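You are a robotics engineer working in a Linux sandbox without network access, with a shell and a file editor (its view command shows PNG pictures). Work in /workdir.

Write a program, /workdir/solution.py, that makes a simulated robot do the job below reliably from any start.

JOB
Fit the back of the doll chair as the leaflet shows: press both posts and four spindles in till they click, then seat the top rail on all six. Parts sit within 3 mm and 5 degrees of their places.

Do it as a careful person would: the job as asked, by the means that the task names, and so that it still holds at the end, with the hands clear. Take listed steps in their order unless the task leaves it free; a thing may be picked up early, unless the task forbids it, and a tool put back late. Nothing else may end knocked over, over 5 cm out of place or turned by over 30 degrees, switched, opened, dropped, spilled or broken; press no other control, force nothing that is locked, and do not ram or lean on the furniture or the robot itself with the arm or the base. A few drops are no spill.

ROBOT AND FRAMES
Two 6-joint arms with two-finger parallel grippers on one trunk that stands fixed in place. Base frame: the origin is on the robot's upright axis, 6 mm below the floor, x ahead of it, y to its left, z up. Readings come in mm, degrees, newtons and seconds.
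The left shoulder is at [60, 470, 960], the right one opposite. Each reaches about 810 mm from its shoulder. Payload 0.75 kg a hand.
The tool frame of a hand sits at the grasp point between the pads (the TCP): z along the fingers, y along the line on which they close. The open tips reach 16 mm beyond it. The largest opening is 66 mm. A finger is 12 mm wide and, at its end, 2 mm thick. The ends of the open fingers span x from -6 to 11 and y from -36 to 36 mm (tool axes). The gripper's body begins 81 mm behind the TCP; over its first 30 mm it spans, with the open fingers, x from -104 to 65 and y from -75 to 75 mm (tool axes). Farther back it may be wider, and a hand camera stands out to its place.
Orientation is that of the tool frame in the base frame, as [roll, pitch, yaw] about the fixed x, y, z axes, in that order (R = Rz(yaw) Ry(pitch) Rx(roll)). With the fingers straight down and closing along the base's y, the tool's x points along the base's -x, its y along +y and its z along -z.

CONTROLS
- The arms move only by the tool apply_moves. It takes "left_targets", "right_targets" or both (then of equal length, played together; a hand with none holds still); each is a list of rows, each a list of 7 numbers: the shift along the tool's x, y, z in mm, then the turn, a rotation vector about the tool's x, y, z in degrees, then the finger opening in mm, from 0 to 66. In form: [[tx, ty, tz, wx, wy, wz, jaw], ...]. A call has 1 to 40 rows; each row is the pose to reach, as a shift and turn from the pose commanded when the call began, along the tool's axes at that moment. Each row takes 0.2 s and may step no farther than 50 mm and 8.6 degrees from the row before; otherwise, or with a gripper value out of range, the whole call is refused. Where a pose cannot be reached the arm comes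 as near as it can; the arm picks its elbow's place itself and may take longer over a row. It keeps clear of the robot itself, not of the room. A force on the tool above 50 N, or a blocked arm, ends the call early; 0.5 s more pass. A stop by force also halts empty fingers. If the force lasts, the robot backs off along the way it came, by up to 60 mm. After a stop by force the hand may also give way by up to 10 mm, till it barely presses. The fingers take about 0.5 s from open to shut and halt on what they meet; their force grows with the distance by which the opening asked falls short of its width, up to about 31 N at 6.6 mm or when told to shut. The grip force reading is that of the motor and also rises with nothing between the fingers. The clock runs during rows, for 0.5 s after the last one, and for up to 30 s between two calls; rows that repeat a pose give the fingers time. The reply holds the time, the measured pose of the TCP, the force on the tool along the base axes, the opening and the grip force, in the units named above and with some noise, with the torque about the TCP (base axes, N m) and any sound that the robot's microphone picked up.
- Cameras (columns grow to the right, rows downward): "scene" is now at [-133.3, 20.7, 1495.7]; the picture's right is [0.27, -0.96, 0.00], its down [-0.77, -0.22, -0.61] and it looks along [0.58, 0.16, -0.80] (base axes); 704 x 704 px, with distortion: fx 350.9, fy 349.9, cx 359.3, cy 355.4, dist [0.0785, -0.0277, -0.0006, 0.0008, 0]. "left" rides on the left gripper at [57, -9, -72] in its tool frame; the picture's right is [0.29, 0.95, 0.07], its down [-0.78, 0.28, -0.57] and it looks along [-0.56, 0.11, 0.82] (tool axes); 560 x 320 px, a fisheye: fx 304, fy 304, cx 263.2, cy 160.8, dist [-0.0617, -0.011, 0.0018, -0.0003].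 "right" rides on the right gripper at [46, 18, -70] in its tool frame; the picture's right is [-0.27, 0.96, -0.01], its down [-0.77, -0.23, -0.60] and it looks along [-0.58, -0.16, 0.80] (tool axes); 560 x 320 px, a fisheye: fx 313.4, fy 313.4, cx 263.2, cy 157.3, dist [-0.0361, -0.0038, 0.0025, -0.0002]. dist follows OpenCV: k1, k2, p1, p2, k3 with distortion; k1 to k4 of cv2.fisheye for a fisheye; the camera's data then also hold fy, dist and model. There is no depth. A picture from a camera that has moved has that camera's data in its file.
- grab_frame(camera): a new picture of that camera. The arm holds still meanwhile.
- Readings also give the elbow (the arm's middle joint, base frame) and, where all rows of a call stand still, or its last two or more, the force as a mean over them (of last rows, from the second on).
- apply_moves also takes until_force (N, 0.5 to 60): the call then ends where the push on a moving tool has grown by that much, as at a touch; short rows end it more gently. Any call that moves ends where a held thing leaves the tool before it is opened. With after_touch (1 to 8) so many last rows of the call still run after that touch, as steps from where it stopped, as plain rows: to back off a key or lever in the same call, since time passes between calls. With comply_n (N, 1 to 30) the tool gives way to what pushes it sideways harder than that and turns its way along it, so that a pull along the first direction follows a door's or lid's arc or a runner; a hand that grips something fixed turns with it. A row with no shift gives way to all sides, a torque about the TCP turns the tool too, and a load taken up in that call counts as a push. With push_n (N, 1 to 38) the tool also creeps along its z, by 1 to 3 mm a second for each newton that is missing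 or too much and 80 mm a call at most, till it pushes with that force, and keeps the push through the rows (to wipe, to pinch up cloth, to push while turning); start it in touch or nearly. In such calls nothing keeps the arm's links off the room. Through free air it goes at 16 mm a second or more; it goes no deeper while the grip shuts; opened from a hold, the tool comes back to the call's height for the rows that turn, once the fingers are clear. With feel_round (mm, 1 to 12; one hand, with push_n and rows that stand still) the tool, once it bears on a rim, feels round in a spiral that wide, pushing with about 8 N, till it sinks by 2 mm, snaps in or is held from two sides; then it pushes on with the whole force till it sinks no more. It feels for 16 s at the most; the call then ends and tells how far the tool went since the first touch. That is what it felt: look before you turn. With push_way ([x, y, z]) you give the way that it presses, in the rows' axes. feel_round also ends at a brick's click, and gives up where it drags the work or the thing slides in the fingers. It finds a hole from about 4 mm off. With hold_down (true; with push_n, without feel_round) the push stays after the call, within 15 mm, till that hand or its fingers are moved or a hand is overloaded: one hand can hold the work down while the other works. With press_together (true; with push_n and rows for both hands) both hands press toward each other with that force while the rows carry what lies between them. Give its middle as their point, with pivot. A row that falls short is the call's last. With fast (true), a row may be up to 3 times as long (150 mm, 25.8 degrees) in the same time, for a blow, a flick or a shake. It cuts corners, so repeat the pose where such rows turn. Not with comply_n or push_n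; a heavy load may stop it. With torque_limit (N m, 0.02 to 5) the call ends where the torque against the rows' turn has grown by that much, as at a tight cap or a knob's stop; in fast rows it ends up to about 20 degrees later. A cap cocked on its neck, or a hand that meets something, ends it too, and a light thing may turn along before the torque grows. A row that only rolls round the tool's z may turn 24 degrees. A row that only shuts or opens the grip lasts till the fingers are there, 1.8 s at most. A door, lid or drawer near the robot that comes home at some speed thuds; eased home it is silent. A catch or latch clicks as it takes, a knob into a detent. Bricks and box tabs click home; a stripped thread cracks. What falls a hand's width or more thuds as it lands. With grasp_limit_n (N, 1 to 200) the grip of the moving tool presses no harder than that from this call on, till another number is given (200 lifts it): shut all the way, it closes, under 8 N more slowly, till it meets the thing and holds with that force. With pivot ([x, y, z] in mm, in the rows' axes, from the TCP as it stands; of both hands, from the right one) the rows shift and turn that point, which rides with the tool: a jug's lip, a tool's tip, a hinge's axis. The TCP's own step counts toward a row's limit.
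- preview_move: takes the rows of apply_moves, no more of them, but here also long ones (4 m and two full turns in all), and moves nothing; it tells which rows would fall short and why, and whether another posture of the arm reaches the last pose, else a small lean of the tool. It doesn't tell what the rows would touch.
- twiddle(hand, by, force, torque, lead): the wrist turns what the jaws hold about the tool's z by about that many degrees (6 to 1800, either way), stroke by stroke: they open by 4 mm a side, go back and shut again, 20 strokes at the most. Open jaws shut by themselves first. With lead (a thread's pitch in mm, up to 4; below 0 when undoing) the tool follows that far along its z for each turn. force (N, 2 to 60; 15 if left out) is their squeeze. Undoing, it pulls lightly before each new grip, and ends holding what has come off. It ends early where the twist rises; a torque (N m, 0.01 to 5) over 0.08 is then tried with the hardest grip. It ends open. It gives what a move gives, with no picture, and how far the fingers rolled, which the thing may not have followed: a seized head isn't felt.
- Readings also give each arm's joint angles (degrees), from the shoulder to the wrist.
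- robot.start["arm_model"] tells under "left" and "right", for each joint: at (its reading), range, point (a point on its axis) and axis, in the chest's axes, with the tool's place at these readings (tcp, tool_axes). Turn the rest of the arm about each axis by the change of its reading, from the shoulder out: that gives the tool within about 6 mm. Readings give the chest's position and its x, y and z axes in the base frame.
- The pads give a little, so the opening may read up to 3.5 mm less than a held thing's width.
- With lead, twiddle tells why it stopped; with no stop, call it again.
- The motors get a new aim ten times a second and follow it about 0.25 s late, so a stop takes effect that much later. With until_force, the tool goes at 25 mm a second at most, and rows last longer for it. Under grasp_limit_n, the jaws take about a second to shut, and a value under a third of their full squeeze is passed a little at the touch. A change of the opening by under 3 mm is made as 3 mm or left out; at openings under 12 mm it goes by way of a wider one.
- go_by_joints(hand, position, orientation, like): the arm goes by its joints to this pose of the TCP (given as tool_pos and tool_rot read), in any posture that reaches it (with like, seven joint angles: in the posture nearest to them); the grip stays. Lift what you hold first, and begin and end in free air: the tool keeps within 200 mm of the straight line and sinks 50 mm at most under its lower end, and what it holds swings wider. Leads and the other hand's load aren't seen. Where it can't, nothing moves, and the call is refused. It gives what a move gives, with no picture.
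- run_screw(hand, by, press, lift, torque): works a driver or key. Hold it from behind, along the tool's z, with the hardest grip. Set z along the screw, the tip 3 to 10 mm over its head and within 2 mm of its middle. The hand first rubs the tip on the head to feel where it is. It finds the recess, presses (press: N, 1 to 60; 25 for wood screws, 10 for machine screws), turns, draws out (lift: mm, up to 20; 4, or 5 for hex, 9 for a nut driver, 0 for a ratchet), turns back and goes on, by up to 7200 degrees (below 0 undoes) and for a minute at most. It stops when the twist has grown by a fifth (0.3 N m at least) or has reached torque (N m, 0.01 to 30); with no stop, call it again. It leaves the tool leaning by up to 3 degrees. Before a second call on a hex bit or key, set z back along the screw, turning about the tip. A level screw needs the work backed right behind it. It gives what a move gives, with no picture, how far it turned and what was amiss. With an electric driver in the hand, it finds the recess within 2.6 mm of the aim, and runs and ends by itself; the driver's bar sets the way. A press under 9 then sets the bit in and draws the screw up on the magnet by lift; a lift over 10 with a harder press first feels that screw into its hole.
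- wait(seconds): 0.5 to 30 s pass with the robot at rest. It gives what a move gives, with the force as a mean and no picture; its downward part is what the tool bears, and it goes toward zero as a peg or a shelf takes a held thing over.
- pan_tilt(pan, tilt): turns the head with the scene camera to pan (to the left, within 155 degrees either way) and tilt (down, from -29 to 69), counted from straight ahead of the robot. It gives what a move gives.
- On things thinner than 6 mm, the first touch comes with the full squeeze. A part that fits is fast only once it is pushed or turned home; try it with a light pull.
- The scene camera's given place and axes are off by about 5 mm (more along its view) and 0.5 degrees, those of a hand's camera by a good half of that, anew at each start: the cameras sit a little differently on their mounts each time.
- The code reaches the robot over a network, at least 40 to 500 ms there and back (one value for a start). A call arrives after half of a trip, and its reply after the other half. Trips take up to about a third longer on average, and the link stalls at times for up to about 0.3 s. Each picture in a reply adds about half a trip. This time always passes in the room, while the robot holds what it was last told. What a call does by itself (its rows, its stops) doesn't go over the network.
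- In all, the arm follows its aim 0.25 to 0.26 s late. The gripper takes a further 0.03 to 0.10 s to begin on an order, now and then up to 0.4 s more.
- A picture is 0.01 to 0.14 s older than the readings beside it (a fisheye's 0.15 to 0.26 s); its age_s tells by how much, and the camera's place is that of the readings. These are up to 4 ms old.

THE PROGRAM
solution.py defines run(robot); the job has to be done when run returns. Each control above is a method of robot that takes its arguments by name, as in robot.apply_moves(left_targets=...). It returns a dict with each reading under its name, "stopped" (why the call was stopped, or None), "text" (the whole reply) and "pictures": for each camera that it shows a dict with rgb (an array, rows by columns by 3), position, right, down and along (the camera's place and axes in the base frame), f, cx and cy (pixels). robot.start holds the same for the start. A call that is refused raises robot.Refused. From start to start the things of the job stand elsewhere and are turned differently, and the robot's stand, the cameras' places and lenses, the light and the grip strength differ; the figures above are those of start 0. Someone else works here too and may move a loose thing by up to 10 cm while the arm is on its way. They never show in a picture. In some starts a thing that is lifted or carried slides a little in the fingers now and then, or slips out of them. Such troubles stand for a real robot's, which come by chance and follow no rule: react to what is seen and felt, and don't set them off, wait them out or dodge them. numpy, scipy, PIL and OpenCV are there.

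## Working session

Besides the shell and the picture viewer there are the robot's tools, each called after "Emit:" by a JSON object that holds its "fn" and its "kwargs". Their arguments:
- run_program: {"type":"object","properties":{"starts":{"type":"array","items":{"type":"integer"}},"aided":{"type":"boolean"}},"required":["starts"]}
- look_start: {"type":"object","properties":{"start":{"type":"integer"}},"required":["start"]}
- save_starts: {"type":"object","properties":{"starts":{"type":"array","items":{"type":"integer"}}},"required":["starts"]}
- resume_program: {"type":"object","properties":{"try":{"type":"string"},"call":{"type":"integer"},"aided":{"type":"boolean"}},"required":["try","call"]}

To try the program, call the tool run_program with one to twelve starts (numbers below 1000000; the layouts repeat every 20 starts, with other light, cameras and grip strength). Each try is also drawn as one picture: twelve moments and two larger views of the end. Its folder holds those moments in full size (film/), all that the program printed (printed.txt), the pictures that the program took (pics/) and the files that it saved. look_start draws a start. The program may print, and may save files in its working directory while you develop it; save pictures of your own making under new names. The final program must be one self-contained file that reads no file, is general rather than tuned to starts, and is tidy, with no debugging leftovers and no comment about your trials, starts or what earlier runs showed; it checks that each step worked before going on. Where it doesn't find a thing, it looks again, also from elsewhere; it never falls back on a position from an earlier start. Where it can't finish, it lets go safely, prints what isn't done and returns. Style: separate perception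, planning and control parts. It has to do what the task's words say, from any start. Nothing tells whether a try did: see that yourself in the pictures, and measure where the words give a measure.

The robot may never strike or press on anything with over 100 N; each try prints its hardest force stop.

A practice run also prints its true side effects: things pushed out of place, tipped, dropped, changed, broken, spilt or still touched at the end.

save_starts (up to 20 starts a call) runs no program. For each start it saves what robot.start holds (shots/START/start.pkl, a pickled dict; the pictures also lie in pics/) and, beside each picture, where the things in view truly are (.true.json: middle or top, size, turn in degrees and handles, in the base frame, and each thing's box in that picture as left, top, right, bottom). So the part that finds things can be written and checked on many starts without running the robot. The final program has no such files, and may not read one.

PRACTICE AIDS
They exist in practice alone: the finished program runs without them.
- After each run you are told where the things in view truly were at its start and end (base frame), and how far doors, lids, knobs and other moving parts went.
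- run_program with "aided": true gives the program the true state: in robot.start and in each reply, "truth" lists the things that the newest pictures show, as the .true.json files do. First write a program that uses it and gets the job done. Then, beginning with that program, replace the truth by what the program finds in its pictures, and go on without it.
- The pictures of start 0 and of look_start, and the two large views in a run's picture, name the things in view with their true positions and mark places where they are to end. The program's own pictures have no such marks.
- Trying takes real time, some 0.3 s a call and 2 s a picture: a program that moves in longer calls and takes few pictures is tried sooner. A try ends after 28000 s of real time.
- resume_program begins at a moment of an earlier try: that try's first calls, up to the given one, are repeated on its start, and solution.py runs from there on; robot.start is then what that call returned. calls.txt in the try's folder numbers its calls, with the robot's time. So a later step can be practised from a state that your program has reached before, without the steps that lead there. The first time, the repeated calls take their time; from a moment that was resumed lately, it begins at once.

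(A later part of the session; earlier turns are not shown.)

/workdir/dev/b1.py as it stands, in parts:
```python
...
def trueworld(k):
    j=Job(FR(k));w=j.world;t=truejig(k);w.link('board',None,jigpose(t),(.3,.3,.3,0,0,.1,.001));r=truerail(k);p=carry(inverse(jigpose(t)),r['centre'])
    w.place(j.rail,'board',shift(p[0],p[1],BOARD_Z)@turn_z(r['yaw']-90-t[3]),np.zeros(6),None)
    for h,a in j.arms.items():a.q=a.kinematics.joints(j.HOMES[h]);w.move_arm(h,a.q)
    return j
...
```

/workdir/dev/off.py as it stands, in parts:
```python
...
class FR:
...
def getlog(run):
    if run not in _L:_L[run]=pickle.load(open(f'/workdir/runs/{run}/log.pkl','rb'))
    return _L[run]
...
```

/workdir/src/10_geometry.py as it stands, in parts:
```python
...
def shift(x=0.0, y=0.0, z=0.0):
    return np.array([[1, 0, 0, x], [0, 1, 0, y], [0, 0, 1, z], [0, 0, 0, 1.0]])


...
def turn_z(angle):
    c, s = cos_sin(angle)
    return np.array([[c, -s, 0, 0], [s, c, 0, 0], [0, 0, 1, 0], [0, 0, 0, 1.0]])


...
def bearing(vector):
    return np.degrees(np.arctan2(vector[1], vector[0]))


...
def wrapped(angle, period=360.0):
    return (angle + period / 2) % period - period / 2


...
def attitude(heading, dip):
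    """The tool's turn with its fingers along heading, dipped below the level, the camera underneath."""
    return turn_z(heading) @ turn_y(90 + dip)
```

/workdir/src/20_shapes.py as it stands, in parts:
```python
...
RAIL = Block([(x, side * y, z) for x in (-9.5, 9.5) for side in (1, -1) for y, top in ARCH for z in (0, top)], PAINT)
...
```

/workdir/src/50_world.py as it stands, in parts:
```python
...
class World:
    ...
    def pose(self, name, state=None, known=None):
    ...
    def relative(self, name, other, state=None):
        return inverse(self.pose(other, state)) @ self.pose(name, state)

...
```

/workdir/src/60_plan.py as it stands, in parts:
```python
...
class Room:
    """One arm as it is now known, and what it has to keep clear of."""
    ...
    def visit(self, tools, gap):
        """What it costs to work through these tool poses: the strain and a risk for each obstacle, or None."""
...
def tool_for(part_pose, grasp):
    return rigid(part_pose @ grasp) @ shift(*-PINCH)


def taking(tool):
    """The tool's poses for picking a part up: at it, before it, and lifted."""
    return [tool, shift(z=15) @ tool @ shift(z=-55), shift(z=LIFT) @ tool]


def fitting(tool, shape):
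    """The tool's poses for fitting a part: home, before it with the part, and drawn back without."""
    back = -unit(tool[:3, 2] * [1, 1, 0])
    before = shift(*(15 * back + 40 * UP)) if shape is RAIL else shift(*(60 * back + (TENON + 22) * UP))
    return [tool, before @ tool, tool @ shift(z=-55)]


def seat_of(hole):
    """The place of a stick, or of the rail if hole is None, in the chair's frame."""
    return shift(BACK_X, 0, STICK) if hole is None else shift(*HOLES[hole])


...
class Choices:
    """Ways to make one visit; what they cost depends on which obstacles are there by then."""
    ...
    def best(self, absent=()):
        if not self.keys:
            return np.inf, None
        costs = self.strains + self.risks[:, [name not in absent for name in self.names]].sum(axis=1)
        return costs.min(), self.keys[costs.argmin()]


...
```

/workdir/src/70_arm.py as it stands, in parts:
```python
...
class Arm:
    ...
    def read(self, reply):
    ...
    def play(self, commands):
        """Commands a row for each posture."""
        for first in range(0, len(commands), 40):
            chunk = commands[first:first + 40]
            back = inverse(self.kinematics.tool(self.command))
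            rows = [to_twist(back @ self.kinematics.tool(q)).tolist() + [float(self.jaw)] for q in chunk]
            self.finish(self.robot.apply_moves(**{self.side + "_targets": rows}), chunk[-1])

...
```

```bash
cd /workdir && cat dev/hook.py dev/build.sh dev/show.sh dev/summ.py dev/ed.py dev/off.py dev/res.py dev/b1.py dev/lib.py dev/tile.py; ls dev runs
```

```text
# ---------------------------------------------------------------- development hooks
import pickle, time, traceback
np.set_printoptions(precision=2, suppress=True, linewidth=220)
class H: n=0; log=[]; truth=[]; depth=0; job=None; t=0; quiet=False; cpu=0
def _short(a):
    if isinstance(a,Step): return f"Step({a.part.name},{a.hole},{a.side},z{a.grasp[2,3]:.0f} y{a.grasp[1,3]:.0f} d{angle_between(a.grasp[:3,2],UP)-90:.0f} c{a.cost:.1f})"
    if isinstance(a,Part): return a.name
    if isinstance(a,np.ndarray): return str(a[:3,3].round(1)) if a.shape==(4,4) else str(a.round(1).tolist()) if a.size<7 else '..'
    if not isinstance(a,Fit) and isinstance(a,(list,tuple)) and len(a) and isinstance(a[0],np.ndarray): return '..'
    if isinstance(a,Fit): return f"fit {sum(a.found.values()):.0f}/{sum(a.expected.values()):.0f} s{a.surprise:.1f}"
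    return str(a)[:70]
_out=open('trace.txt','w')
def _say(*a): print('  '*H.depth+' '.join(map(str,a)),file=_out,flush=True)
def _trace(cls,name):
    f=getattr(cls,name)
    def g(self,*a,**k):
        _say(f'> {name}',*map(_short,a),f'[#{H.n} t{H.t:.0f}]');H.depth+=1
        try:
            r=f(self,*a,**k)
            if r is not None:_say('=',_short(r))
            return r
        except Exception as e:
            if not getattr(e,'told',0):_say('!!',repr(e));e.told=1
            raise
        finally: H.depth-=1
    setattr(cls,name,g)
def _overlay(w,cam,name):
    pic=w.pictures[cam];ft=w.fitter(cam);M=ft.poses_at(w.state)
    m=Marks(pic,ft.bodies,{b.name for b in ft.bodies}-{'stand','legs','left hand','right hand',OTHER.get(cam,'')+' fingers'},M,M[None]*0,np.zeros(11))
    F=2;im=cv2.resize(np.clip(pic.rgb,0,255).astype(np.uint8)[...,::-1],None,fx=F,fy=F,interpolation=cv2.INTER_CUBIC)
    if m.edge_count:
        m.search(3);o,f=m.match(np.zeros((1,len(m.pixels))),1.)
        for u,k in zip(m.pixels,f[0]>.3):cv2.circle(im,(int(((u[0]+.5)*F-.5)*8),int(((u[1]+.5)*F-.5)*8)),8,(0,255,0) if k else (0,0,255),-1,cv2.LINE_AA,3)
    cv2.imwrite(name,im if cam=='scene' else im[::-1,::-1])
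def _truth(w,part):
    kind={POST:'back post',SPINDLE:'spindle',RAIL:'top rail'}[part.shape];P=w.pose(part.name)
    c=carry(P,[0,0,19 if part.shape is RAIL else STICK/2])
    t=min((x for x in H.truth if x['name']==kind),key=lambda x:np.linalg.norm(c-x['centre']),default=None)
    return '' if t is None else f"err {(c-t['centre']).round(1)} tilt {angle_between(P[:3,2],UP):.1f}/{t.get('tilt')}"
class _Robot:
    def __init__(s,r): s.r=r;s.start=r.start;s.Refused=r.Refused
    def __getattr__(s,name):
        def call(**k):
            d=getattr(s.r,name)(**k);H.n+=1;H.t=d.get('t',H.t)
            t=d.get('truth') or [];t=t['things'] if isinstance(t,dict) else t
            if name=='grab_frame':H.truth=t
            H.log.append((H.n,name,k,{a:b for a,b in d.items() if a not in('pictures','text')},{c:{a:b for a,b in p.items() if a!='rgb'} for c,p in (d.get('pictures') or {}).items()}))
            if name=='grab_frame':cv2.imwrite(f'p{H.n:03d}.png',np.asarray(d['pictures'][k['camera']]['rgb'],np.uint8)[...,::-1])
            else:
                h=k.get('hand') or ('left' if 'left_targets' in k else 'right')
                extra=[l for l in d['text'].split('\n') if l.strip() and not l.startswith(('t:','left_','right_','chest','head','left joints','right joints'))]
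                _say(f'#{H.n}',h[0],len(k.get(h+'_targets',[])),'t',d['t'],'F',d.get(h+'_mean force',d[h+'_contact_force']),'gap',d[h+'_finger_gap'],'z',d[h+'_tool_pos'][2],d['stopped'] or '',extra or '')
            return d
        return call
def _snap(w):
    return dict(state=w.state,cov=w.covariance.astype(np.float64),slots=dict(w.slots),links=w.links,postures=w.postures,gaps={h:a.gap for h,a in w.arms.items()},parts=[{k:v for k,v in vars(p).items() if k!='shape'} for p in w.parts])
_take=World.take_picture
def take_picture(w,cam,data):
    _take(w,cam,data);H.log.append((H.n,'world',cam,_snap(w)))
World.take_picture=take_picture
_match=World.match
def match(w,cam,sought,*a,**k):
    t=time.process_time();f=_match(w,cam,sought,*a,**k);t=time.process_time()-t
    if H.job is not None and w is H.job.world:
        part=next((p for p in w.parts if {p.name}==set(sought)),None);more=''
        if part:
            more=_truth(w,part);par=w.links[part.name][0]
            if par in SIDES:
                M=w.relative(part.name,par);ax=unit(M[:3,2]);z=carry(inverse(M),PINCH)[2];o=carry(M,[0,0,z])-PINCH;more+=f' pinch z{z:.1f} y{o[1]:.1f} d{o@np.cross([0,1,0],ax):.1f} dip {np.degrees(np.arctan2(-ax[2],-ax[0])):.1f} {np.degrees(ax[1]):.1f}'
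            C=w.relative(part.name,'chair');m=carry(C,Job.mates(part))
            if np.abs(m[:,:2]).max()<110:
                tgt=HOLES[[0,5]][np.argsort(-m[:,1])]+[0,0,STICK] if part.shape is RAIL else HOLES[np.abs(HOLES[:,1]-m[0,1]).argmin()]-[0,0,TENON]
                more+=f" miss {(m-tgt).round(1).tolist()} lean {np.degrees(C[:2,2]).round(1)} doubt {w.doubt(w.slopes(part.name,'chair',Job.mates(part))):.2f}"
        elif 'seat' in sought:
            B=w.pose('board');c=[x for x in H.truth if x['name']=='doll chair']
            more=f"board {B[:3,3].round(1)} {bearing(B[:3,0]):.1f} {np.linalg.norm(B[:3,0]):.4f} chair {w.state[w.slots['chair']][[0,1,5]].round(1)}"+(f" err {(carry(w.pose('chair'),[-1.6,0,0])-[*c[0]['centre'][:2],c[0]['foot_top_z'][1]]).round(1)}" if c else '')
        _say(f'#{H.n} {cam}',part.name if part else 'kit' if 'seat' in sought else sought,_short(f),more,f'({t:.1f}s)')
        _overlay(w,cam,f'o{H.n:03d}_{cam}.jpg')
    return f
World.match=match
for _c in (Worker,Job,Search):
    for _n,_f in list(vars(_c).items()):
        if callable(_f) and not isinstance(_f,(staticmethod,type)) and _n not in ('__init__','report','photograph','look','allow_for_sliding','holding','misses','travel_to','on_level','outlines','sweep','unexplained','choose'): _trace(_c,_n)
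_init=Worker.__init__
def init(self,robot):
    _init(self,robot);H.job=self
Worker.__init__=init
_run=run
def run(robot):
    try: _run(_Robot(robot))
    except Exception as e: traceback.print_exc(file=_out);_out.flush();print('EXC',repr(e))
    finally:
        print('END calls',H.n,'t',H.t,'cpu',round(time.process_time()));pickle.dump(H.log,open('log.pkl','wb'))
#!/bin/bash
# build.sh [hook files...]
cd /workdir; cat src/*.py "$@" > solution.py; python -c "import ast;ast.parse(open('/workdir/solution.py').read())"
#!/bin/bash
grep -v " kit fit" /workdir/runs/$1/trace.txt | grep -v "> slide\|> travel\|> go_home\|= fit\|> settle" | sed 's/^ *//' | cut -c1-${2:-190}
import sys,re,glob,os
for d in sorted(glob.glob(f'/workdir/runs/{sys.argv[1]}*'),key=lambda d:int(d.split('start')[-1])):
    T=open(d+'/trace.txt').read();out=[]
    segs=T.split('> fit_part ')
    for s in segs[1:]:
        m=re.match(r'Step\((\w+) (\w+),(\w+),(\w)\w+,z(\d+) y(-?\d+) d(-?\d+) c([\d.]+)',s)
        pr=s.split('> press')[1:];F=''
        for p in pr:
            ls=re.findall(r'F \[[^\]]*, ([-\d.]+)\] gap \S+ z ([\d.]+)(.*)',p.split('= ')[0]);F+=f" F{max(float(l[0]) for l in ls):.0f}/{float(ls[0][1])-min(float(l[1]) for l in ls):.1f}"
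        out.append(f"{m[4].upper()}{m[2][0]}>{m[3][0]} z{m[5]}d{m[7]} w{s.count('> watch')} e{len(re.findall(r'] 0.3 ',s))+s.count('> lower')}{F}"+''.join('*' if 'snap' in h else f'({h})' for h in re.findall(r'heard: ([^\']*)',s))+(f" X{s.count(' False ')}" if ' False ' in s else '')+('!'*s.count('!!')))
    print(d.split('start')[-1],f"X{segs[0].count(' False ')}",'|'.join(out))
import glob
def _p(p): return glob.glob(f'/workdir/src/{p}*')[0] if p[0].isdigit() else '/workdir/'+p
def sub(p,a,b):
    p=_p(p);s=open(p).read();assert s.count(a)==1,(p,a,s.count(a));open(p,'w').write(s.replace(a,b))
def between(p,a,b,new):
    p=_p(p);s=open(p).read();i=s.index(a);k=s.index(b,i) if b else len(s);open(p,'w').write(s[:i]+new+s[k:])
# offline access to logged worlds
from lib import *
class FR:
    def __init__(s,k=0): s.start=pickle.load(open(f'/workdir/shots/{k}/start.pkl','rb'))
_L={}
def getlog(run):
    if run not in _L:_L[run]=pickle.load(open(f'/workdir/runs/{run}/log.pkl','rb'))
    return _L[run]
def pics(run): return [(e[0],e[2]) for e in getlog(run) if e[1]=='world']
def picdata(run,n):
    e=next(e for e in getlog(run) if e[0]==n and e[1]=='grab_frame');cam=e[2]['camera'];d=dict(e[4][cam]);d['rgb']=cv2.imread(f'/workdir/runs/{run}/p{n:03d}.png')[...,::-1].copy()
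    t=e[3].get('truth') or [];return cam,d,(t['things'] if isinstance(t,dict) else t)
_fr=FR()
def at(run,n):
    S=next(e for e in getlog(run) if e[0]==n and e[1]=='world')[3]
    j=Job.__new__(Job);Worker.__init__(j,_fr);w=j.world;j.sticks,j.rail=set_out_kit(w)
    w.state,w.covariance,w.slots,w.links,w.postures=S['state'],S['cov'],dict(S['slots']),S['links'],S['postures'];w.parts=[]
    for d in S['parts']:
        p=next(p for p in j.sticks+[j.rail] if p.name==d['name']);vars(p).update(d);w.parts.append(p)
    for h,a in j.arms.items():a.q=w.postures[h];a.gap=S['gaps'][h]
    cam,d,j.truth=picdata(run,n);w.take_picture(cam,d);return j,w,cam
def fs(f): return f"{sum(f.found.values()):.0f}/{sum(f.expected.values()):.0f} s{f.surprise:.1f} m{f.merit:.0f}" if f else str(f)
def overlay(w,cam,F=2):
    pic=w.pictures[cam];ft=w.fitter(cam);M=ft.poses_at(w.state);im=big(pic,F)
    m=Marks(pic,ft.bodies,{b.name for b in ft.bodies}-{'stand','legs','left hand','right hand',OTHER.get(cam,'')+' fingers'},M,M[None]*0,np.zeros(11))
    if m.edge_count:
        m.search(3);o,f=m.match(np.zeros((1,len(m.pixels))),1.);ok=f[0]>.3;dots(im,m.pixels[ok],(0,255,0),F);dots(im,m.pixels[~ok],(0,0,255),F)
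    return im if cam=='scene' else im[::-1,::-1].copy()

def restore(robot,run,call):
    """A Job with the world of an earlier run at its last picture up to this call."""
    L=pickle.load(open(f'/workdir/runs/{run}/log.pkl','rb'))
    S=[e for e in L if e[1]=='world' and e[0]<=call][-1][3]
    robot.start=dict(robot.start);robot.start['pictures']=pickle.load(open('/workdir/shots/0/start.pkl','rb'))['pictures']
    if 'left_tool_pos' not in robot.start: robot.start.update([e for e in L if e[1] not in('world','grab_frame') and e[0]<=call][-1][3])
    j=Job.__new__(Job);Worker.__init__(j,robot);w=j.world;j.sticks,j.rail=set_out_kit(w)
    w.state,w.covariance,w.slots,w.links,w.postures=S['state'],S['cov'],S['slots'],S['links'],S['postures']
    w.parts=[]
    for d in S['parts']:
        p=next(p for p in j.sticks+[j.rail] if p.name==d['name']);vars(p).update(d);w.parts.append(p)
    for h,a in j.arms.items():w.move_arm(h,a.q);a.command=S.get('commands',{}).get(h)
    # commanded poses, replayed from the log
    for e in L:
        if e[0]>call or e[1] in('world','grab_frame'):continue
        for h,a in j.arms.items():
            k=e[2];T=None
            if e[1]=='go_by_joints' and k['hand']==h:a.command=np.delete(k['like'],2)
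            if h+'_targets' in k:a.command=a.kinematics.joints(a.kinematics.tool(a.command)@from_twist(k[h+'_targets'][-1][:6]));a.jaw=k[h+'_targets'][-1][6]
            if h+'_targets' in k and e[3]['stopped']:a.command=np.delete(e[3][h+'_joint angles'],2)
    H.n=call
    return j
# offline: kit search on start pictures + planning on true layouts
from lib import *
from a5 import jigpose
class FR:
    def __init__(s,k): s.start=pickle.load(open(f'/workdir/shots/{k}/start.pkl','rb'))
def truerail(k): return [x for x in json.load(open(f'/workdir/shots/{k}/pics/000_scene.true.json'))['things'] if x['name']=='top rail'][0]
def trueworld(k):
    j=Job(FR(k));w=j.world;t=truejig(k);w.link('board',None,jigpose(t),(.3,.3,.3,0,0,.1,.001));r=truerail(k);p=carry(inverse(jigpose(t)),r['centre'])
    w.place(j.rail,'board',shift(p[0],p[1],BOARD_Z)@turn_z(r['yaw']-90-t[3]),np.zeros(6),None)
    for h,a in j.arms.items():a.q=a.kinematics.joints(j.HOMES[h]);w.move_arm(h,a.q)
    return j
if __name__=='__main__':
  for k in eval(sys.argv[2]):
    if sys.argv[1]=='find':
        j=Job(FR(k));w=j.world;t=time.time();ok=Search(w,'scene').find_kit(False);t1=time.time();ok2=ok and Search(w,'scene').find_rail(j.rail);B=w.pose('board');r=truerail(k)
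        print(k,ok,np.r_[B[:3,3],bearing(B[:3,0]),np.linalg.norm(B[:3,0])]-truejig(k),ok2 and (carry(w.relative('top rail','board'),[0,0,19])-carry(inverse(jigpose(truejig(k))),r['centre']),round(wrapped(bearing(w.pose('top rail')[:3,1])-r['yaw'],180),1)),round(t1-t,1),round(time.time()-t1,1),flush=True)
    else:
        j=trueworld(k);w=j.world;out=[];t=time.time()
        for shape in (POST,POST,SPINDLE,SPINDLE,SPINDLE,SPINDLE,RAIL):
            st=plan_rail(w,j.rail) if shape is RAIL else StickPlanner(w,[p for p in j.sticks if p.shape is shape and not p.fitted]).next_step()
            if st is None:out.append('NONE');break
            T=tool_for(w.pose(st.part.name),st.grasp);w.place(st.part,st.side,inverse(T)@w.pose(st.part.name),np.zeros(6),None);j.arms[st.side].gap=20 if shape is RAIL else 12
            seat=plan_seating(w,st);hd=bearing((seat@st.grasp)[:3,1])-90
            w.place(st.part,'chair',seat,np.zeros(6),None);st.part.hole=st.hole;st.part.fitted=True
            out.append(f"{st.side[0].upper()}{st.part.name[-1]}>{st.hole} z{st.grasp[2,3]:.0f} d{angle_between(st.grasp[:3,2],UP)-90:.0f} h{hd:.0f} c{st.cost:.0f}")
        print(k,' | '.join(out),round(time.time()-t),flush=True)
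import glob,json,pickle,sys,time,os
sys.path.insert(0,'/workdir/dev')
for _f in sorted(glob.glob('/workdir/src/*.py')): exec(compile(open(_f).read(),_f,'exec'))
from tile import tile
np.set_printoptions(precision=2,suppress=True,linewidth=200)
def loadpic(path):
    p=json.load(open(path+'.json'));p['rgb']=cv2.imread(path+'.png')[...,::-1].copy();return p
def big(pic,f=2): return cv2.resize(np.clip(pic.rgb,0,255).astype(np.uint8)[...,::-1],None,fx=f,fy=f,interpolation=cv2.INTER_CUBIC)
def dots(im,uv,col,f=2,r=1,th=-1):
    for u in np.asarray(uv).reshape(-1,2):
        if np.abs(u).max()<5000: cv2.circle(im,(int(round(((u[0]+.5)*f-.5)*8)),int(round(((u[1]+.5)*f-.5)*8))),int(r*8),col,th,cv2.LINE_AA,3)
def truejig(s):
    t=json.load(open(f'/workdir/shots/{s%20}/pics/000_scene.true.json'))['things']
    g=lambda n:[x for x in t if x['name']==n]
    c=g('doll chair')[0];P=np.array([x['centre'][:2] for x in g('back post')+g('spindle')]+[c['centre'][:2]])
    A=np.r_[STANDS[:,0]+1j*STANDS[:,1],-1.6];a,b=np.polyfit(A,P[:,0]+1j*P[:,1],1)
    return np.array([b.real,b.imag,c['foot_top_z'][1],np.degrees(np.angle(a)),abs(a)])
def toolpose(d,h):
    T=shift(*d[h+'_tool_pos']);T[:3,:3]=Rotation.from_euler('xyz',d[h+'_tool_rot'],degrees=True).as_matrix();return T
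def warp(pic,M,O,A,B,w,h):
    u,v=np.meshgrid(np.arange(w),np.arange(h));uv=pic.project(carry(M,np.array(O)+u[...,None]*np.array(A)+v[...,None]*np.array(B))).astype(np.float32)
    return np.clip(cv2.remap(pic.rgb,uv[...,0],uv[...,1],cv2.INTER_CUBIC),0,255).astype(np.uint8)[...,::-1].copy()
def stickview(pic,M,shape,r=8,grid=True):
    eye=inverse(M)[:3,3];a=unit(np.cross(eye,UP))
    im=warp(pic,M,-16*a+[0,0,110],a/r,-UP/r,32*r,130*r)
    e=shape.edges(eye);n=np.cross(a,UP);w=e.points-eye;X=eye-w*((eye@n)/(w@n))[:,None]
    dots(im,np.c_[(X@a+16)*r,(110-X[:,2])*r],(0,0,255),1,1)
    if grid:
        for z in range(-10,110,10):cv2.putText(im,f'-{z}',(0,(110-z)*r+4),0,.4,(255,0,0),1)
    return im
import sys,cv2,numpy as np,os
def tile(ims,cols,labels=None):
    h=max(i.shape[0] for i in ims);w=max(i.shape[1] for i in ims)
    out=np.zeros((h*((len(ims)+cols-1)//cols),w*cols,3),np.uint8)
    for k,i in enumerate(ims):
        y,x=k//cols*h,k%cols*w;out[y:y+i.shape[0],x:x+i.shape[1]]=i
        if labels:cv2.putText(out,str(labels[k]),(x+4,y+16),0,0.55,(0,0,255),2)
    return out
if __name__=='__main__':
    cols=int(sys.argv[1]);f=float(sys.argv[2])
    ims=[cv2.resize(cv2.imread(p),None,fx=f,fy=f,interpolation=cv2.INTER_CUBIC) for p in sys.argv[3:]]
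    cv2.imwrite('/workdir/v/a.png',tile(ims,cols,[os.path.basename(p)[:-4] for p in sys.argv[3:]]))
dev:
a1.py
a10.py
a11.py
a12.py
a13.py
a2.py
a3.py
a4.py
a5.py
a6.py
a7.py
a8.py
a9.py
b1.py
ba.pkl
ba.py
base0.py
base1.py
build.sh
c1.py
c2.py
c3.py
c4.py
cam.py
e1.py
e2.py
ed.py
err0.pkl
fing.py
hook.py
kin.py
lib.py
off.py
reach.py
res.pkl
res.py
show.sh
summ.py
tile.py
x0.py
x1.py
x2.py
x3.py
x4.py

runs:
002_start0
003_start0
004_start0
005_start0
006_start0
007_start0
007_start2
008_start0
009_start0
010_start0
011_start1
011_start10
011_start11
011_start13
011_start14
011_start2
011_start3
011_start4
011_start6
011_start7
011_start8
011_start9
```

View /workdir/start0/pics/000_scene.png

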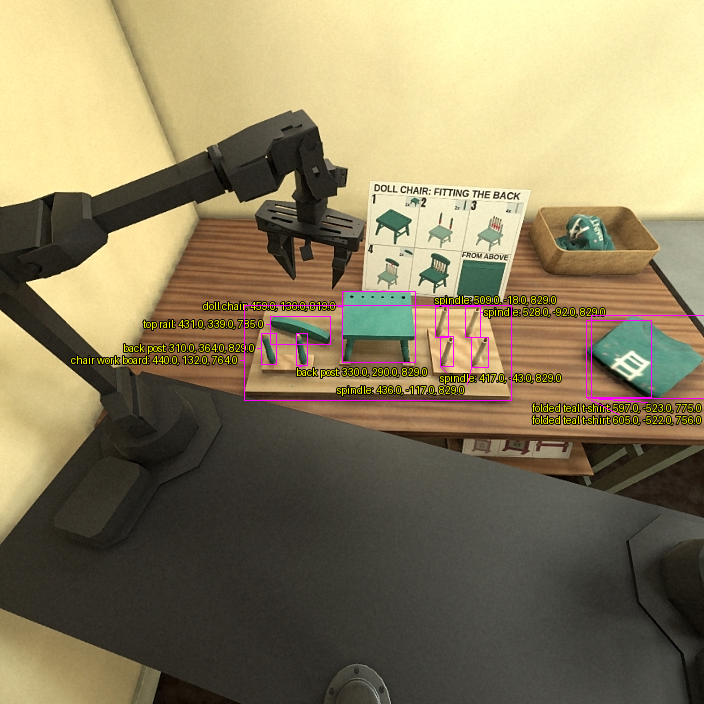

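```bash
cd /workdir && python dev/summ.py 011; for s in 1 9 10; do echo == $s; dev/show.sh 011_start$s 170 | grep -v "^File\|^\^\|Traceback" | tail -42 | head -32; done
```

```text
1 X0 L1>5 z56d46 w1 e1 F5/0.0*|L2>0 z56d56 w1 e1 F3/0.0*|R2>1 z83d56 w1 e1 F18/1.5*|R4>2 z83d56 w1 e1 F15/1.4*|R3>3 z56d38 w1 e1 F20/12.4*|L1>4 z72d30 w3 e1 F17/12.2!
2 X0 L1>5 z56d56 w2 e1 F25/1.5*|L2>0 z56d56 w4 e2 F28/2.3*|L1>4 z83d56 w2 e1 F19/1.6*|L3>3 z83d56 w1 e1 F14/1.3*|L2>2 z56d38 w1 e1 F12/1.1*|L4>1 z83d38 w1 e1 F15/1.1*|Lr>N z27d66 w1 e1 F22/0.3
3 X0 L2>5 z56d38 w5 e2 F13/4.3*|L1>0 z56d56 w1 e1 F12/1.5*|R4>1 z72d46 w3 e2 F12/1.5*|R2>2 z83d56 w1 e1 F14/2.4*|R1>3 z83d46 w1 e1 F10/1.3*|R3>4 z83d30 w2 e1 F17/1.8*|Lr>N z26d36 w1 e1 F11/2.0 X2
4 X0 
6 X0 L1>5 z56d56 w2 e1 F18/1.7* X1|L2>0 z56d56 w3 e1 F20/2.6*|L1>1 z56d38 w1 e1 F20/1.7*|L3>2 z83d46 w1 e1 F18/1.5*|R4>3 z56d30 w3 e0!
7 X0 L1>5 z56d56 w3 e1 F6/0.1*|L2>0 z56d56 w1 e1 F9/0.8*|R2>1 z72d38 w2 e2 F11/1.3*|R4>2 z72d38 w1 e1 F13/1.4*|R3>3 z56d38 w3 e1 F8/1.2*|L1>4 z72d30 w1 e1 F8/0.9*|Lr>N z27d60 w2 e1 F23/0.2
8 X0 L1>5 z56d56 w2 e1 F25/1.3*|L2>0 z56d56 w1 e1 F21/1.5*|L1>4 z56d38 w1 e1 F10/1.0*|L3>3 z83d56 w1 e1 F13/0.9*|L2>2 z56d38 w2 e2 F13/1.4*|L4>1 z72d30 w2 e1 F11/0.9*|Lr>N z27d72 w2 e1 F23/0.1
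9 X1 L1>5 z56d56 w1 e1 F2/0.0*|L2>0 z56d56 w3 e1 F13/2.1*|L1>1 z72d38 w2 e1 F25/1.1!
10 X0 L1>5 z56d56 w2 e1 F16/1.5*|L2>0 z56d56 w3 e1 F10/1.3*|R4>1 z56d30 w2 e1 F18/8.3!
11 X0 L1>5 z56d56 w2 e1 F5/0.0*|L2>0 z56d56 w3 e1 F2/0.0*|L1>4 z83d56 w1 e1 F17/1.4*|L2>3 z56d38 w3 e1 F12/1.2*|L3>2 z83d46 w4 e1 F13/1.1*|L4>1 z83d38 w1 e1 F15/1.9*|Lr>N z27d66 w2 e1 F21/0.3
13 X0 L1>5 z56d46 w3 e1 F22/1.5*|L2>0 z56d56 w3 e1 F28/1.7*|R2>1 z56d38 w3 e1 F13/1.6*|R4>2 z72d38 w2 e1 F19/1.3*|R1>3 z72d46 w1 e1 F15/1.4*|R3>4 z72d30 w4 e1 F23/1.8*|Rr>N z26d24 w0 e0 X1!
14 X0 L1>5 z56d56 w3 e1 F11/1.0*|L2>0 z56d56 w1 e1 F16/1.3*|R4>1 z56d38 w4 e1 F19/2.3*|R2>2 z72d46 w1 e1 F21/2.4*|R3>3 z72d38 w3 e2 F16/2.0*|L1>4 z72d30 w2 e1 F20/2.2* X1|Lr>N z27d54 w2 e1 F18/0.4
== 1
#194 right spindle 1 fit 32/33 s0.3 err [ 3.5  1.9 -0.6] tilt 1.9/2 pinch z70.9 y0.3 d0.4 dip 31.6 1.1 miss [[1.8, -0.5, 20.0]] lean [-1.8  0.4] doubt 0.58 (0.0s)
> watch right spindle 1 [[0.0, 0.0, -11.6]] .. [#194 t422]
#195 r 3 t 425.7 F [-0.8, -10.8, 1.8] gap 65.8 z 937.1  
#196 right spindle 1 fit 31/32 s0.5 err [ 3.5  1.8 -0.6] tilt 1.9/2 pinch z70.9 y0.2 d0.4 dip 31.6 1.1 miss [[1.8, -0.5, 20.0]] lean [-1.8  0.4] doubt 0.43 (0.0s)
= [ 53.7 -36.9   0. ]
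> enter Step(spindle 1,4,left,z72 y0 d30 c9.1) [ 53.7 -36.9   0. ] [#196 t426]
#197 l 5 t 428.4 F [-7.8, 15.0, 0.5] gap 11.7 z 959.4  
#198 l 2 t 429.5 F [6.9, -16.0, -3.6] gap 11.7 z 958.8  
#199 l 2 t 430.6 F [-0.8, 3.9, -6.3] gap 11.7 z 960.0  
#200 l 2 t 431.8 F [11.1, -21.4, -2.3] gap 11.7 z 960.7  
#201 l 2 t 433.0 F [11.2, -24.3, -2.0] gap 11.9 z 958.5  
#202 l 2 t 434.1 F [-0.8, 2.6, -7.6] gap 11.9 z 959.2  
#203 l 2 t 435.3 F [-6.1, 15.2, -3.7] gap 11.9 z 961.0  
#204 right spindle 1 fit 34/36 s0.2 err [ 3.1  1.8 -0.4] tilt 0.3/0 pinch z70.8 y0.2 d0.4 dip 31.6 1.1 miss [[-0.4, -0.4, 14.3]] lean [0.1 0.2] doubt 0.65 (0.1s)
#205 l 5 t 438.0 F [2.1, -3.1, 4.6] gap 11.9 z 951.8  
#206 right spindle 1 fit 30/30 s0.6 err [ 2.3  1.7 -0.9] tilt 0.9/0 pinch z71.2 y0.3 d0.2 dip 30.8 1.1 miss [[-1.8, -0.9, 4.9]] lean [0.8 0.5] doubt 2.50 (0.1s)
> press left [483.9 -44.7 941.2] 37 [#206 t438]
#207 l 3 t 440.4 F [1.78, -5.52, 6.87] gap 11.9 z 947.3  
#208 l 3 t 441.8 F [1.58, -4.22, 10.3] gap 11.9 z 947.1  
#209 l 3 t 443.1 F [-6.8, 13.05, 11.4] gap 11.9 z 947.0  
#210 l 3 t 444.4 F [1.85, -3.53, 7.29] gap 12.1 z 947.0  
#211 l 3 t 445.7 F [1.98, -3.82, 10.24] gap 12.1 z 946.8  
#212 l 3 t 447.1 F [5.53, -11.08, 13.39] gap 12.1 z 946.7  
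#213 l 3 t 448.4 F [6.08, -11.98, 16.55] gap 12.1 z 945.7  
#214 l 3 t 449.8 F [-7.11, 13.96, 16.13] gap 12.5 z 935.1  
#215 l 4 t 451.3 F [0.27, 0.61, -0.21] gap 12.5 z 935.7  
= False
> let_go Step(spindle 1,4,left,z72 y0 d30 c9.1) [ 53.7 -36.9   0. ] [#215 t451]
#216 l 2 t 452.7 F [-1.88, 4.16, -2.0] gap 17.6 z 935.3  
#217 l 11 t 455.6 F [7.4, -15.3, -5.0] gap 17.6 z 962.4  
#218 right spindle 1 fit 40/41 s0.4 err [ 2.2  1.7 -0.3] tilt 0.1/0 miss [[0.1, -0.2, 1.5]] lean [-0.1 -0. ] doubt 1.18 (0.1s)
!! Trouble("spindle 1 didn't click")
== 9
> watch right spindle 1 [[0.0, 0.0, -11.6]] .. [#91 t198]
#92 r 32 t 206.3 F [-1.6, 1.8, 3.5] gap 66.0 z 949.6  
#93 right spindle 1 fit 46/52 s0.7 err [ 1.8  1.9 -0.6] tilt 2.1/2 pinch z74.3 y0.1 d1.2 dip 38.2 0.0 miss [[1.0, 1.3, 14.4]] lean [-1.9 -0.9] doubt 0.44 (0.1s)
= [53.7 36.9  0. ]
> enter Step(spindle 1,1,left,z72 y0 d38 c21.0) [53.7 36.9  0. ] [#93 t206]
#94 l 5 t 208.9 F [-0.3, -1.5, -6.9] gap 11.5 z 965.4  
#95 l 2 t 209.9 F [9.2, -13.6, -1.2] gap 11.5 z 966.5  
#96 l 2 t 210.9 F [10.6, -14.9, -0.7] gap 11.5 z 965.7  
#97 l 2 t 212.1 F [-5.4, 4.9, -3.1] gap 11.5 z 966.5  
#98 right spindle 1 fit 47/49 s0.6 err [ 1.4  1.3 -0.4] tilt 0.0/0 pinch z74.3 y0.1 d1.3 dip 38.2 0.0 miss [[-0.4, -0.3, 14.5]] lean [0. 0.] doubt 0.63 (0.1s)
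#99 l 7 t 215.1 F [0.4, -3.3, 6.6] gap 11.5 z 953.2  
#100 right spindle 1 fit 38/41 s0.2 err [1.6 1.5 0.3] tilt 0.3/0 pinch z74.2 y0.1 d1.2 dip 38.4 0.1 miss [[1.2, 0.7, 1.4]] lean [-0.3 -0. ] doubt 2.53 (0.1s)
> press left [501.4 141.  955.5] 37 [#100 t215]
#101 l 3 t 217.2 F [5.65, -7.31, 8.25] gap 11.5 z 953.0  
#102 l 3 t 218.5 F [-6.34, 5.31, 9.43] gap 11.5 z 952.9  
#103 l 3 t 219.7 F [-10.45, 10.35, 9.67] gap 11.5 z 952.8  
#104 l 3 t 220.9 F [5.93, -8.31, 10.56] gap 11.5 z 953.0  
#105 l 3 t 222.1 F [-9.07, 9.4, 11.52] gap 11.5 z 952.6  
#106 l 3 t 223.4 F [7.33, -11.06, 15.16] gap 11.5 z 952.7  
#107 l 3 t 224.6 F [-0.21, -0.91, 13.23] gap 11.5 z 952.7  
#108 l 3 t 225.8 F [5.93, -9.88, 19.06] gap 11.5 z 952.5  
#109 l 3 t 227.1 F [1.46, -4.93, 19.44] gap 11.5 z 952.5  
#110 l 3 t 228.3 F [-1.28, -2.55, 21.39] gap 11.5 z 952.4  
#111 l 3 t 229.5 F [-5.0, 2.57, 22.1] gap 11.5 z 952.3  
#112 l 3 t 230.8 F [-0.2, -3.17, 25.38] gap 11.5 z 951.9  
#113 l 4 t 232.2 F [-5.49, 8.04, -1.38] gap 11.5 z 953.3  
= False
> let_go Step(spindle 1,1,left,z72 y0 d38 c21.0) [53.7 36.9  0. ] [#113 t232]
#114 l 2 t 233.5 F [-6.43, 8.57, -2.15] gap 15.6 z 953.5  
#115 l 9 t 235.9 F [7.4, -8.7, -3.0] gap 15.6 z 986.0  
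#116 right spindle 1 fit 58/64 s0.9 err [3.3 1.6 0.1] tilt 1.8/0 miss [[-0.2, 0.4, 1.3]] lean [1.8 0.3] doubt 1.17 (0.1s)
!! Trouble("spindle 1 didn't click")
== 10
> watch left spindle 4 [[0.0, 0.0, -11.6]] .. [#90 t211]
#91 l 2 t 214.3 F [-0.05, -1.6, 0.51] gap 66.0 z 1112.7  
#92 l 15 t 218.9 F [0.1, 1.2, 4.9] gap 66.0 z 981.1  
#93 left spindle 4 fit 76/77 s0.6 err [ 1.  -1.4 -2.2] tilt 1.4/1 pinch z56.1 y0.0 d-0.1 dip 30.3 0.8 miss [[0.1, -0.8, 18.2]] lean [-1.3 -0.6] doubt 0.97 (0.1s)
> watch left spindle 4 [[0.0, 0.0, -11.6]] .. [#93 t219]
#94 l 21 t 225.9 F [-16.8, 8.0, -6.3] gap 66.0 z 1022.0  
#95 left spindle 4 fit 61/61 s1.6 err [ 1.3 -1.8 -1.9] tilt 1.5/1 pinch z55.9 y-0.1 d-0.1 dip 30.4 0.5 miss [[0.2, -0.7, 18.5]] lean [-1.2 -1. ] doubt 0.46 (0.0s)
= [53.7 36.9  0. ]
> enter Step(spindle 4,1,right,z56 y0 d30 c21.3) [53.7 36.9  0. ] [#95 t226]
#96 r 7 t 228.8 F [-8.0, -19.8, 0.5] gap 12.4 z 938.9  
#97 r 2 t 229.8 F [5.2, 9.4, -3.4] gap 12.4 z 939.6  
#98 r 2 t 230.9 F [9.4, 17.8, -2.8] gap 12.4 z 939.7  
#99 r 2 t 231.9 F [10.5, 21.9, -3.3] gap 12.4 z 935.7  
#100 r 2 t 232.9 F [-0.4, -1.0, -5.6] gap 12.4 z 937.6  
#101 r 2 t 234.0 F [1.0, 1.2, -6.2] gap 12.4 z 938.5  
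#102 left spindle 4 fit 53/57 s1.4 err [ 1.7 -1.8 -1.1] tilt 0.1/0 pinch z55.8 y-0.1 d-0.1 dip 30.5 0.4 miss [[-0.5, 0.2, 13.3]] lean [-0.   0.1] doubt 0.54 (0.0s)
#103 r 5 t 236.5 F [-0.4, -0.3, 4.1] gap 12.4 z 926.5  
#104 left spindle 4 fit 52/52 s1.0 err [ 1.8 -1.7 -0.8] tilt 0.8/1 pinch z55.5 y-0.2 d-0.4 dip 31.3 0.6 miss [[0.3, -0.5, 1.7]] lean [-0.7 -0.1] doubt 0.76 (0.0s)
> press right [456.7 111.4 924.7] 37 [#104 t236]
#105 r 3 t 238.6 F [-8.54, -17.56, 5.52] gap 12.4 z 925.6  
#106 r 3 t 239.8 F [2.31, 2.58, 7.48] gap 12.4 z 925.5  
#107 r 3 t 241.1 F [1.29, 2.1, 10.3] gap 12.4 z 925.4  
#108 r 3 t 242.3 F [1.74, 2.27, 12.22] gap 12.4 z 925.3  
#109 r 3 t 243.6 F [3.06, 7.81, 15.34] gap 12.4 z 925.4  
#110 r 3 t 244.8 F [-5.28, -11.18, 18.21] gap 12.6 z 917.3  
#111 r 4 t 246.2 F [-1.33, -1.38, 0.55] gap 12.6 z 917.4  
= False
> let_go Step(spindle 4,1,right,z56 y0 d30 c21.3) [53.7 36.9  0. ] [#111 t246]
#112 r 2 t 247.5 F [-0.69, 0.0, -0.68] gap 16.6 z 917.1  
#113 r 15 t 251.2 F [8.3, 17.7, -4.9] gap 16.6 z 941.7  
#114 left spindle 4 fit 48/48 s0.6 err [ 1.3 -2.2 -1.4] tilt 0.1/0 miss [[0.1, -0.0, 0.0]] lean [-0.1  0.1] doubt 0.21 (0.0s)
!! Trouble("spindle 4 didn't click")
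```

```bash
cd /workdir && dev/show.sh 011_start6 200 | grep -v "^File\|^\^\|Traceback" | tail -45 | head -34; cat > dev/c5.py <<'E'
from off import *
for r in sorted(glob.glob('/workdir/runs/011*')):
    L=getlog(os.path.basename(r));T=open(r+'/trace.txt').read()
    import re
    o=[]
    for m in re.finditer(r'> press (\w+) .*\[#(\d+)',T):
        n=int(m[2])+1;e=next(e for e in L if e[0]==n and e[1]=='apply_moves');o.append(m[1][0]+str(np.delete(e[3][m[1]+'_joint angles'],2).round().astype(int).tolist()).replace(' ',''))
    print(r[-7:],*o)
print(FR().start['arm_model']['right'])
E
cd dev; python c5.py
```

```text
#161 l 25 t 353.4 F [7.3, -4.7, 7.5] gap 15.5 z 1112.3  
#162 r 2 t 354.9 F [-5.14, -3.42, 1.27] gap 36.0 z 969.9  
#163 r 19 t 359.5 F [0.9, 0.5, 4.1] gap 36.0 z 890.9  
#164 right spindle 4 fit 103/104 s3.2 err [ 1.5 -0.7  1.1] tilt 0.1/0 (0.0s)
#165 r 11 t 363.7 F [-10.3, -4.1, 3.9] gap 36.0 z 850.6  
#166 right spindle 4 fit 159/161 s1.6 err [ 1.5 -0.6  1. ] tilt 0.1/0 (0.0s)
#167 r 5 t 366.6 F [-10.0, -4.6, 3.8] gap 36.0 z 846.7  
#168 r 2 t 367.8 F [-10.5, -3.9, 3.2] gap 36.0 z 846.4  
#169 r 2 t 369.2 F [-10.13, -3.61, 3.78] gap 12.7 z 846.9  
#170 r 11 t 372.2 F [-0.6, 0.6, -6.8] gap 12.7 z 881.3  
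#171 right spindle 4 fit 95/96 s3.2 err [ 1.6 -0.9  1.6] tilt 1.6/1 pinch z55.0 y0.2 d0.1 dip 29.1 1.3 (0.1s)
> bring Step(spindle 4,3,right,z56 y0 d30 c13.9) [#171 t372]
#172 r 25 t 379.2 F [1.3, 1.9, 4.1] gap 12.7 z 973.2  
#173 right spindle 4 fit 92/96 s0.4 err [ 3.3 -1.5  1.6] tilt 0.7/1 pinch z55.0 y0.2 d0.2 dip 28.9 1.2 miss [[-54.9, -8.4, 30.0]] lean [0.7 0.1] doubt 0.93 (0.0s)
#174 r 33 t 387.9 F [-12.0, -19.3, 0.8] gap 12.7 z 965.9  
#175 right spindle 4 fit 94/94 s0.7 err [ 3.7 -1.4  1.2] tilt 0.5/2 pinch z55.0 y0.2 d0.2 dip 28.9 1.1 miss [[-1.1, 1.2, 21.8]] lean [ 0.3 -0.4] doubt 0.74 (0.0s)
> watch left spindle 4 [[0.0, 0.0, -11.6]] .. [#175 t388]
#176 l 2 t 390.1 F [5.58, -3.81, 3.32] gap 66.0 z 1112.0  
#177 l 21 t 396.2 F [-12.4, 3.6, 2.2] gap 66.0 z 938.5  
#178 left spindle 4 fit 58/61 s1.3 err [ 2.9 -0.5  1.4] tilt 3.9/2 pinch z54.9 y0.3 d-0.4 dip 30.6 -1.9 miss [[-1.0, 5.3, 22.0]] lean [-0.2 -3.9] doubt 2.25 (0.1s)
> watch left spindle 4 [[0.0, 0.0, -11.6]] .. [#178 t396]
#179 l 40 t 408.2 F [-1.0, 1.4, 3.4] gap 66.0 z 938.4  
#180 left spindle 4 fit 33/33 s2.7 err [ 2.  -1.2  1.1] tilt 2.0/2 pinch z55.2 y0.1 d-0.4 dip 30.8 0.7 miss [[0.3, 2.3, 21.6]] lean [-1.3 -1.5] doubt 0.56 (0.1s)
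> watch left spindle 4 [[0.0, 0.0, -11.6]] .. [#180 t408]
#181 l 5 t 412.2 F [-3.1, 14.1, 0.1] gap 66.0 z 940.3  
#182 left spindle 4 fit 32/33 s0.5 err [ 2.  -1.1  1.1] tilt 1.9/2 pinch z55.2 y0.2 d-0.4 dip 30.7 0.8 miss [[0.3, 2.2, 21.6]] lean [-1.3 -1.4] doubt 0.42 (0.0s)
= [ 53.7 -12.3   0. ]
> enter Step(spindle 4,3,right,z56 y0 d30 c13.9) [ 53.7 -12.3   0. ] [#182 t412]
!! Trouble('the right arm is at the end of its reach')
try: _run(_Robot(robot))
~~~~^^^^^^^^^^^^^^^
Job(robot).work()
~~~~~~~~~~~~~~~^^
r=f(self,*a,**k)
_start1 l[53,46,53,-1,39,0] l[40,34,71,16,45,-35] r[48,45,46,0,57,8] r[46,39,58,2,51,6] r[52,33,82,-55,34,79] l[64,46,59,-64,50,84]
start10 l[54,37,67,-23,50,38] l[46,18,97,-27,39,47] r[64,52,52,-57,39,71]
start11 l[52,38,63,-24,57,52] l[31,16,99,24,35,-35] l[44,26,77,-3,44,9] l[50,23,96,-59,29,79] l[44,17,96,-26,27,37] l[50,18,98,-57,42,86] l[34,34,54,22,79,-54]
start13 l[43,52,44,7,42,-8] l[37,34,72,0,41,3] r[52,52,48,-26,30,34] r[50,46,57,-26,27,34] r[47,46,52,-13,38,21] r[55,47,58,-62,47,84]
start14 l[51,46,50,-8,52,12] l[37,26,85,14,38,-28] r[60,52,47,-46,46,58] r[53,44,54,-16,40,15] r[56,38,70,-45,31,51] l[61,45,61,-65,58,90] l[36,42,46,28,74,-58]
_start2 l[54,33,72,-30,51,49] l[45,12,106,-40,34,54] l[44,23,83,2,42,-11] l[42,19,88,4,40,-14] l[52,18,105,-70,30,86] l[54,16,103,-66,45,90] l[36,27,65,16,73,-54]
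_start3 l[53,52,46,-15,32,14] l[47,39,63,-20,48,30] r[51,45,52,-28,49,47] r[42,42,50,10,55,-14] r[46,32,73,-23,34,34] r[54,36,75,-65,52,93] l[34,54,31,45,70,-68]
_start4
_start6 l[39,45,50,3,51,3] l[32,27,81,-10,40,26] l[44,36,74,-51,55,88] l[45,40,58,-38,64,74]
_start7 l[52,43,56,-26,57,53] l[42,20,95,-24,35,40] r[57,51,45,-24,35,37] r[57,49,50,-34,38,52] r[56,46,58,-37,35,54] l[59,41,67,-62,63,97] l[35,32,60,23,68,-49]
_start8 l[44,29,79,-21,41,31] l[34,15,102,-23,35,34] l[47,24,98,-69,29,86] l[33,20,89,10,39,-22] l[43,18,109,-83,25,98] l[48,20,105,-82,48,111] l[30,31,60,12,79,-55]
_start9 l[48,43,53,-20,61,45] l[30,17,98,18,32,-26] l[52,30,81,-54,64,96]
{'at': [-28.55, 2.34, 0.0, 89.25, 0.02, 90.54, -28.53], 'range': [[-175.0, 175.0], [-104.0, 70.0], [0.0, 0.0], [2.0, 178.0], [-175.0, 175.0], [-105.0, 126.0], [-175.0, 175.0]], 'point': [[60.0, -470.0, -48.1], [60.0, -470.0, 0.0], [60.0, -470.0, 0.0], [123.0, -504.3, 297.3], [298.6, -599.8, 291.8], [386.4, -647.6, 289.0], [383.0, -645.7, 184.4]], 'axis': [[0.0, 0.0, 1.0], [0.478, 0.8784, 0.0], [0.0, 0.0, 0.0], [0.478, 0.8784, 0.0], [0.878, -0.4778, -0.0277], [0.478, 0.8784, 0.0004], [-0.0324, 0.0181, -0.9993]], 'slides': [False, False, False, False, False, False, False], 'tcp': [380.0, -644.0, 89.4], 'tool_axes': [[-0.9995, 0.001, 0.0317], [0.0016, 0.9998, 0.0181], [-0.0316, 0.0181, -0.9993]]}
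```

```bash
cd /workdir/dev && cat > c6.py <<'E'
from b1 import *
for k in range(20):
    j=trueworld(k);w=j.world;R=w.pose('top rail');B=w.relative('top rail','board');sh=j.arms['left'].kinematics.shoulder
    d=R[:3,3]-sh;home=w.pose('chair')@seat_of(None);e=home[:3,3]-sh
    room=Room(w,'left',{'right hand','right fingers','top rail'});ok=[];ok2=[]
    for dip in range(12,109,6):
        G={way:turn_z(way)@shift(0,0,27)@attitude(0,dip) for way in (90,-90)}
        t,_=Choices(room,{way:room.visit(taking(tool_for(R,g)),46) for way,g in G.items()}).best()
        s,_=Choices(room,{way:room.visit(fitting(tool_for(home,g),RAIL),30) for way,g in G.items()}).best()
        if t<99:ok.append(dip)
        if s<99:ok2.append(dip)
    print(k,'rail in board',B[:2,3].round(),'yaw',round(wrapped(bearing(B[:3,1]),180)),'dist',round(np.hypot(*d[:2])),'z',round(d[2]),'ang',round(wrapped(bearing(R[:3,1])-bearing(d),180)),'| seat dist',round(np.hypot(*e[:2])),'ang',round(wrapped(bearing(home[:3,1])-bearing(e),180)),'take',ok[:1]+ok[-1:],'seat',ok2[:1]+ok2[-1:])
E
python c6.py; python tile.py 2 1 ../shots/5/pics/000_scene.png ../shots/12/pics/000_scene.png
```

```text
0 rail in board [ 23. 203.] yaw 69 dist 393 z -195 ang -77 | seat dist 554 ang -40 take [36, 108] seat [12, 108]
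1 rail in board [ 32. 192.] yaw -68 dist 529 z -205 ang -46 | seat dist 646 ang -52 take [54, 108] seat [12, 42]
2 rail in board [ 31. 220.] yaw -80 dist 383 z -199 ang -54 | seat dist 542 ang -42 take [30, 108] seat [12, 108]
3 rail in board [ 43. 180.] yaw -64 dist 555 z -203 ang -33 | seat dist 680 ang -45 take [48, 108] seat [12, 36]
4 rail in board [ 22. 218.] yaw 84 dist 454 z -207 ang -76 | seat dist 598 ang -50 take [30, 108] seat [12, 66]
5 rail in board [ 13. 195.] yaw 36 dist 540 z -198 ang 62 | seat dist 678 ang -50 take [66, 108] seat [12, 30]
6 rail in board [ 17. 188.] yaw -90 dist 491 z -192 ang -66 | seat dist 624 ang -51 take [30, 108] seat [12, 48]
7 rail in board [ 34. 186.] yaw -6 dist 441 z -197 ang 32 | seat dist 583 ang -39 take [66, 96] seat [12, 108]
8 rail in board [ 30. 217.] yaw -17 dist 406 z -196 ang 6 | seat dist 543 ang -47 take [66, 102] seat [12, 108]
9 rail in board [ 28. 190.] yaw 76 dist 430 z -194 ang -68 | seat dist 581 ang -40 take [36, 108] seat [12, 108]
10 rail in board [ 41. 213.] yaw -5 dist 413 z -204 ang 26 | seat dist 562 ang -41 take [54, 96] seat [12, 108]
11 rail in board [ 40. 217.] yaw -89 dist 427 z -194 ang -65 | seat dist 565 ang -46 take [36, 108] seat [12, 108]
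12 rail in board [ 47. 190.] yaw -81 dist 609 z -209 ang -70 | seat dist 676 ang -63 take [36, 108] seat []
13 rail in board [ 30. 220.] yaw 31 dist 502 z -200 ang 63 | seat dist 658 ang -43 take [54, 102] seat [12, 48]
14 rail in board [ 33. 218.] yaw 35 dist 467 z -202 ang 62 | seat dist 614 ang -45 take [54, 108] seat [12, 60]
15 rail in board [ 42. 213.] yaw -62 dist 514 z -197 ang -33 | seat dist 649 ang -45 take [30, 108] seat [12, 48]
16 rail in board [ 47. 186.] yaw -71 dist 376 z -208 ang -38 | seat dist 509 ang -39 take [36, 108] seat [12, 108]
17 rail in board [ 44. 216.] yaw -49 dist 464 z -209 ang -22 | seat dist 606 ang -44 take [54, 108] seat [12, 66]
18 rail in board [ 20. 209.] yaw -53 dist 475 z -209 ang -28 | seat dist 619 ang -49 take [60, 108] seat [12, 60]
19 rail in board [ 15. 185.] yaw 47 dist 454 z -210 ang 81 | seat dist 606 ang -43 take [48, 108] seat [12, 66]
```

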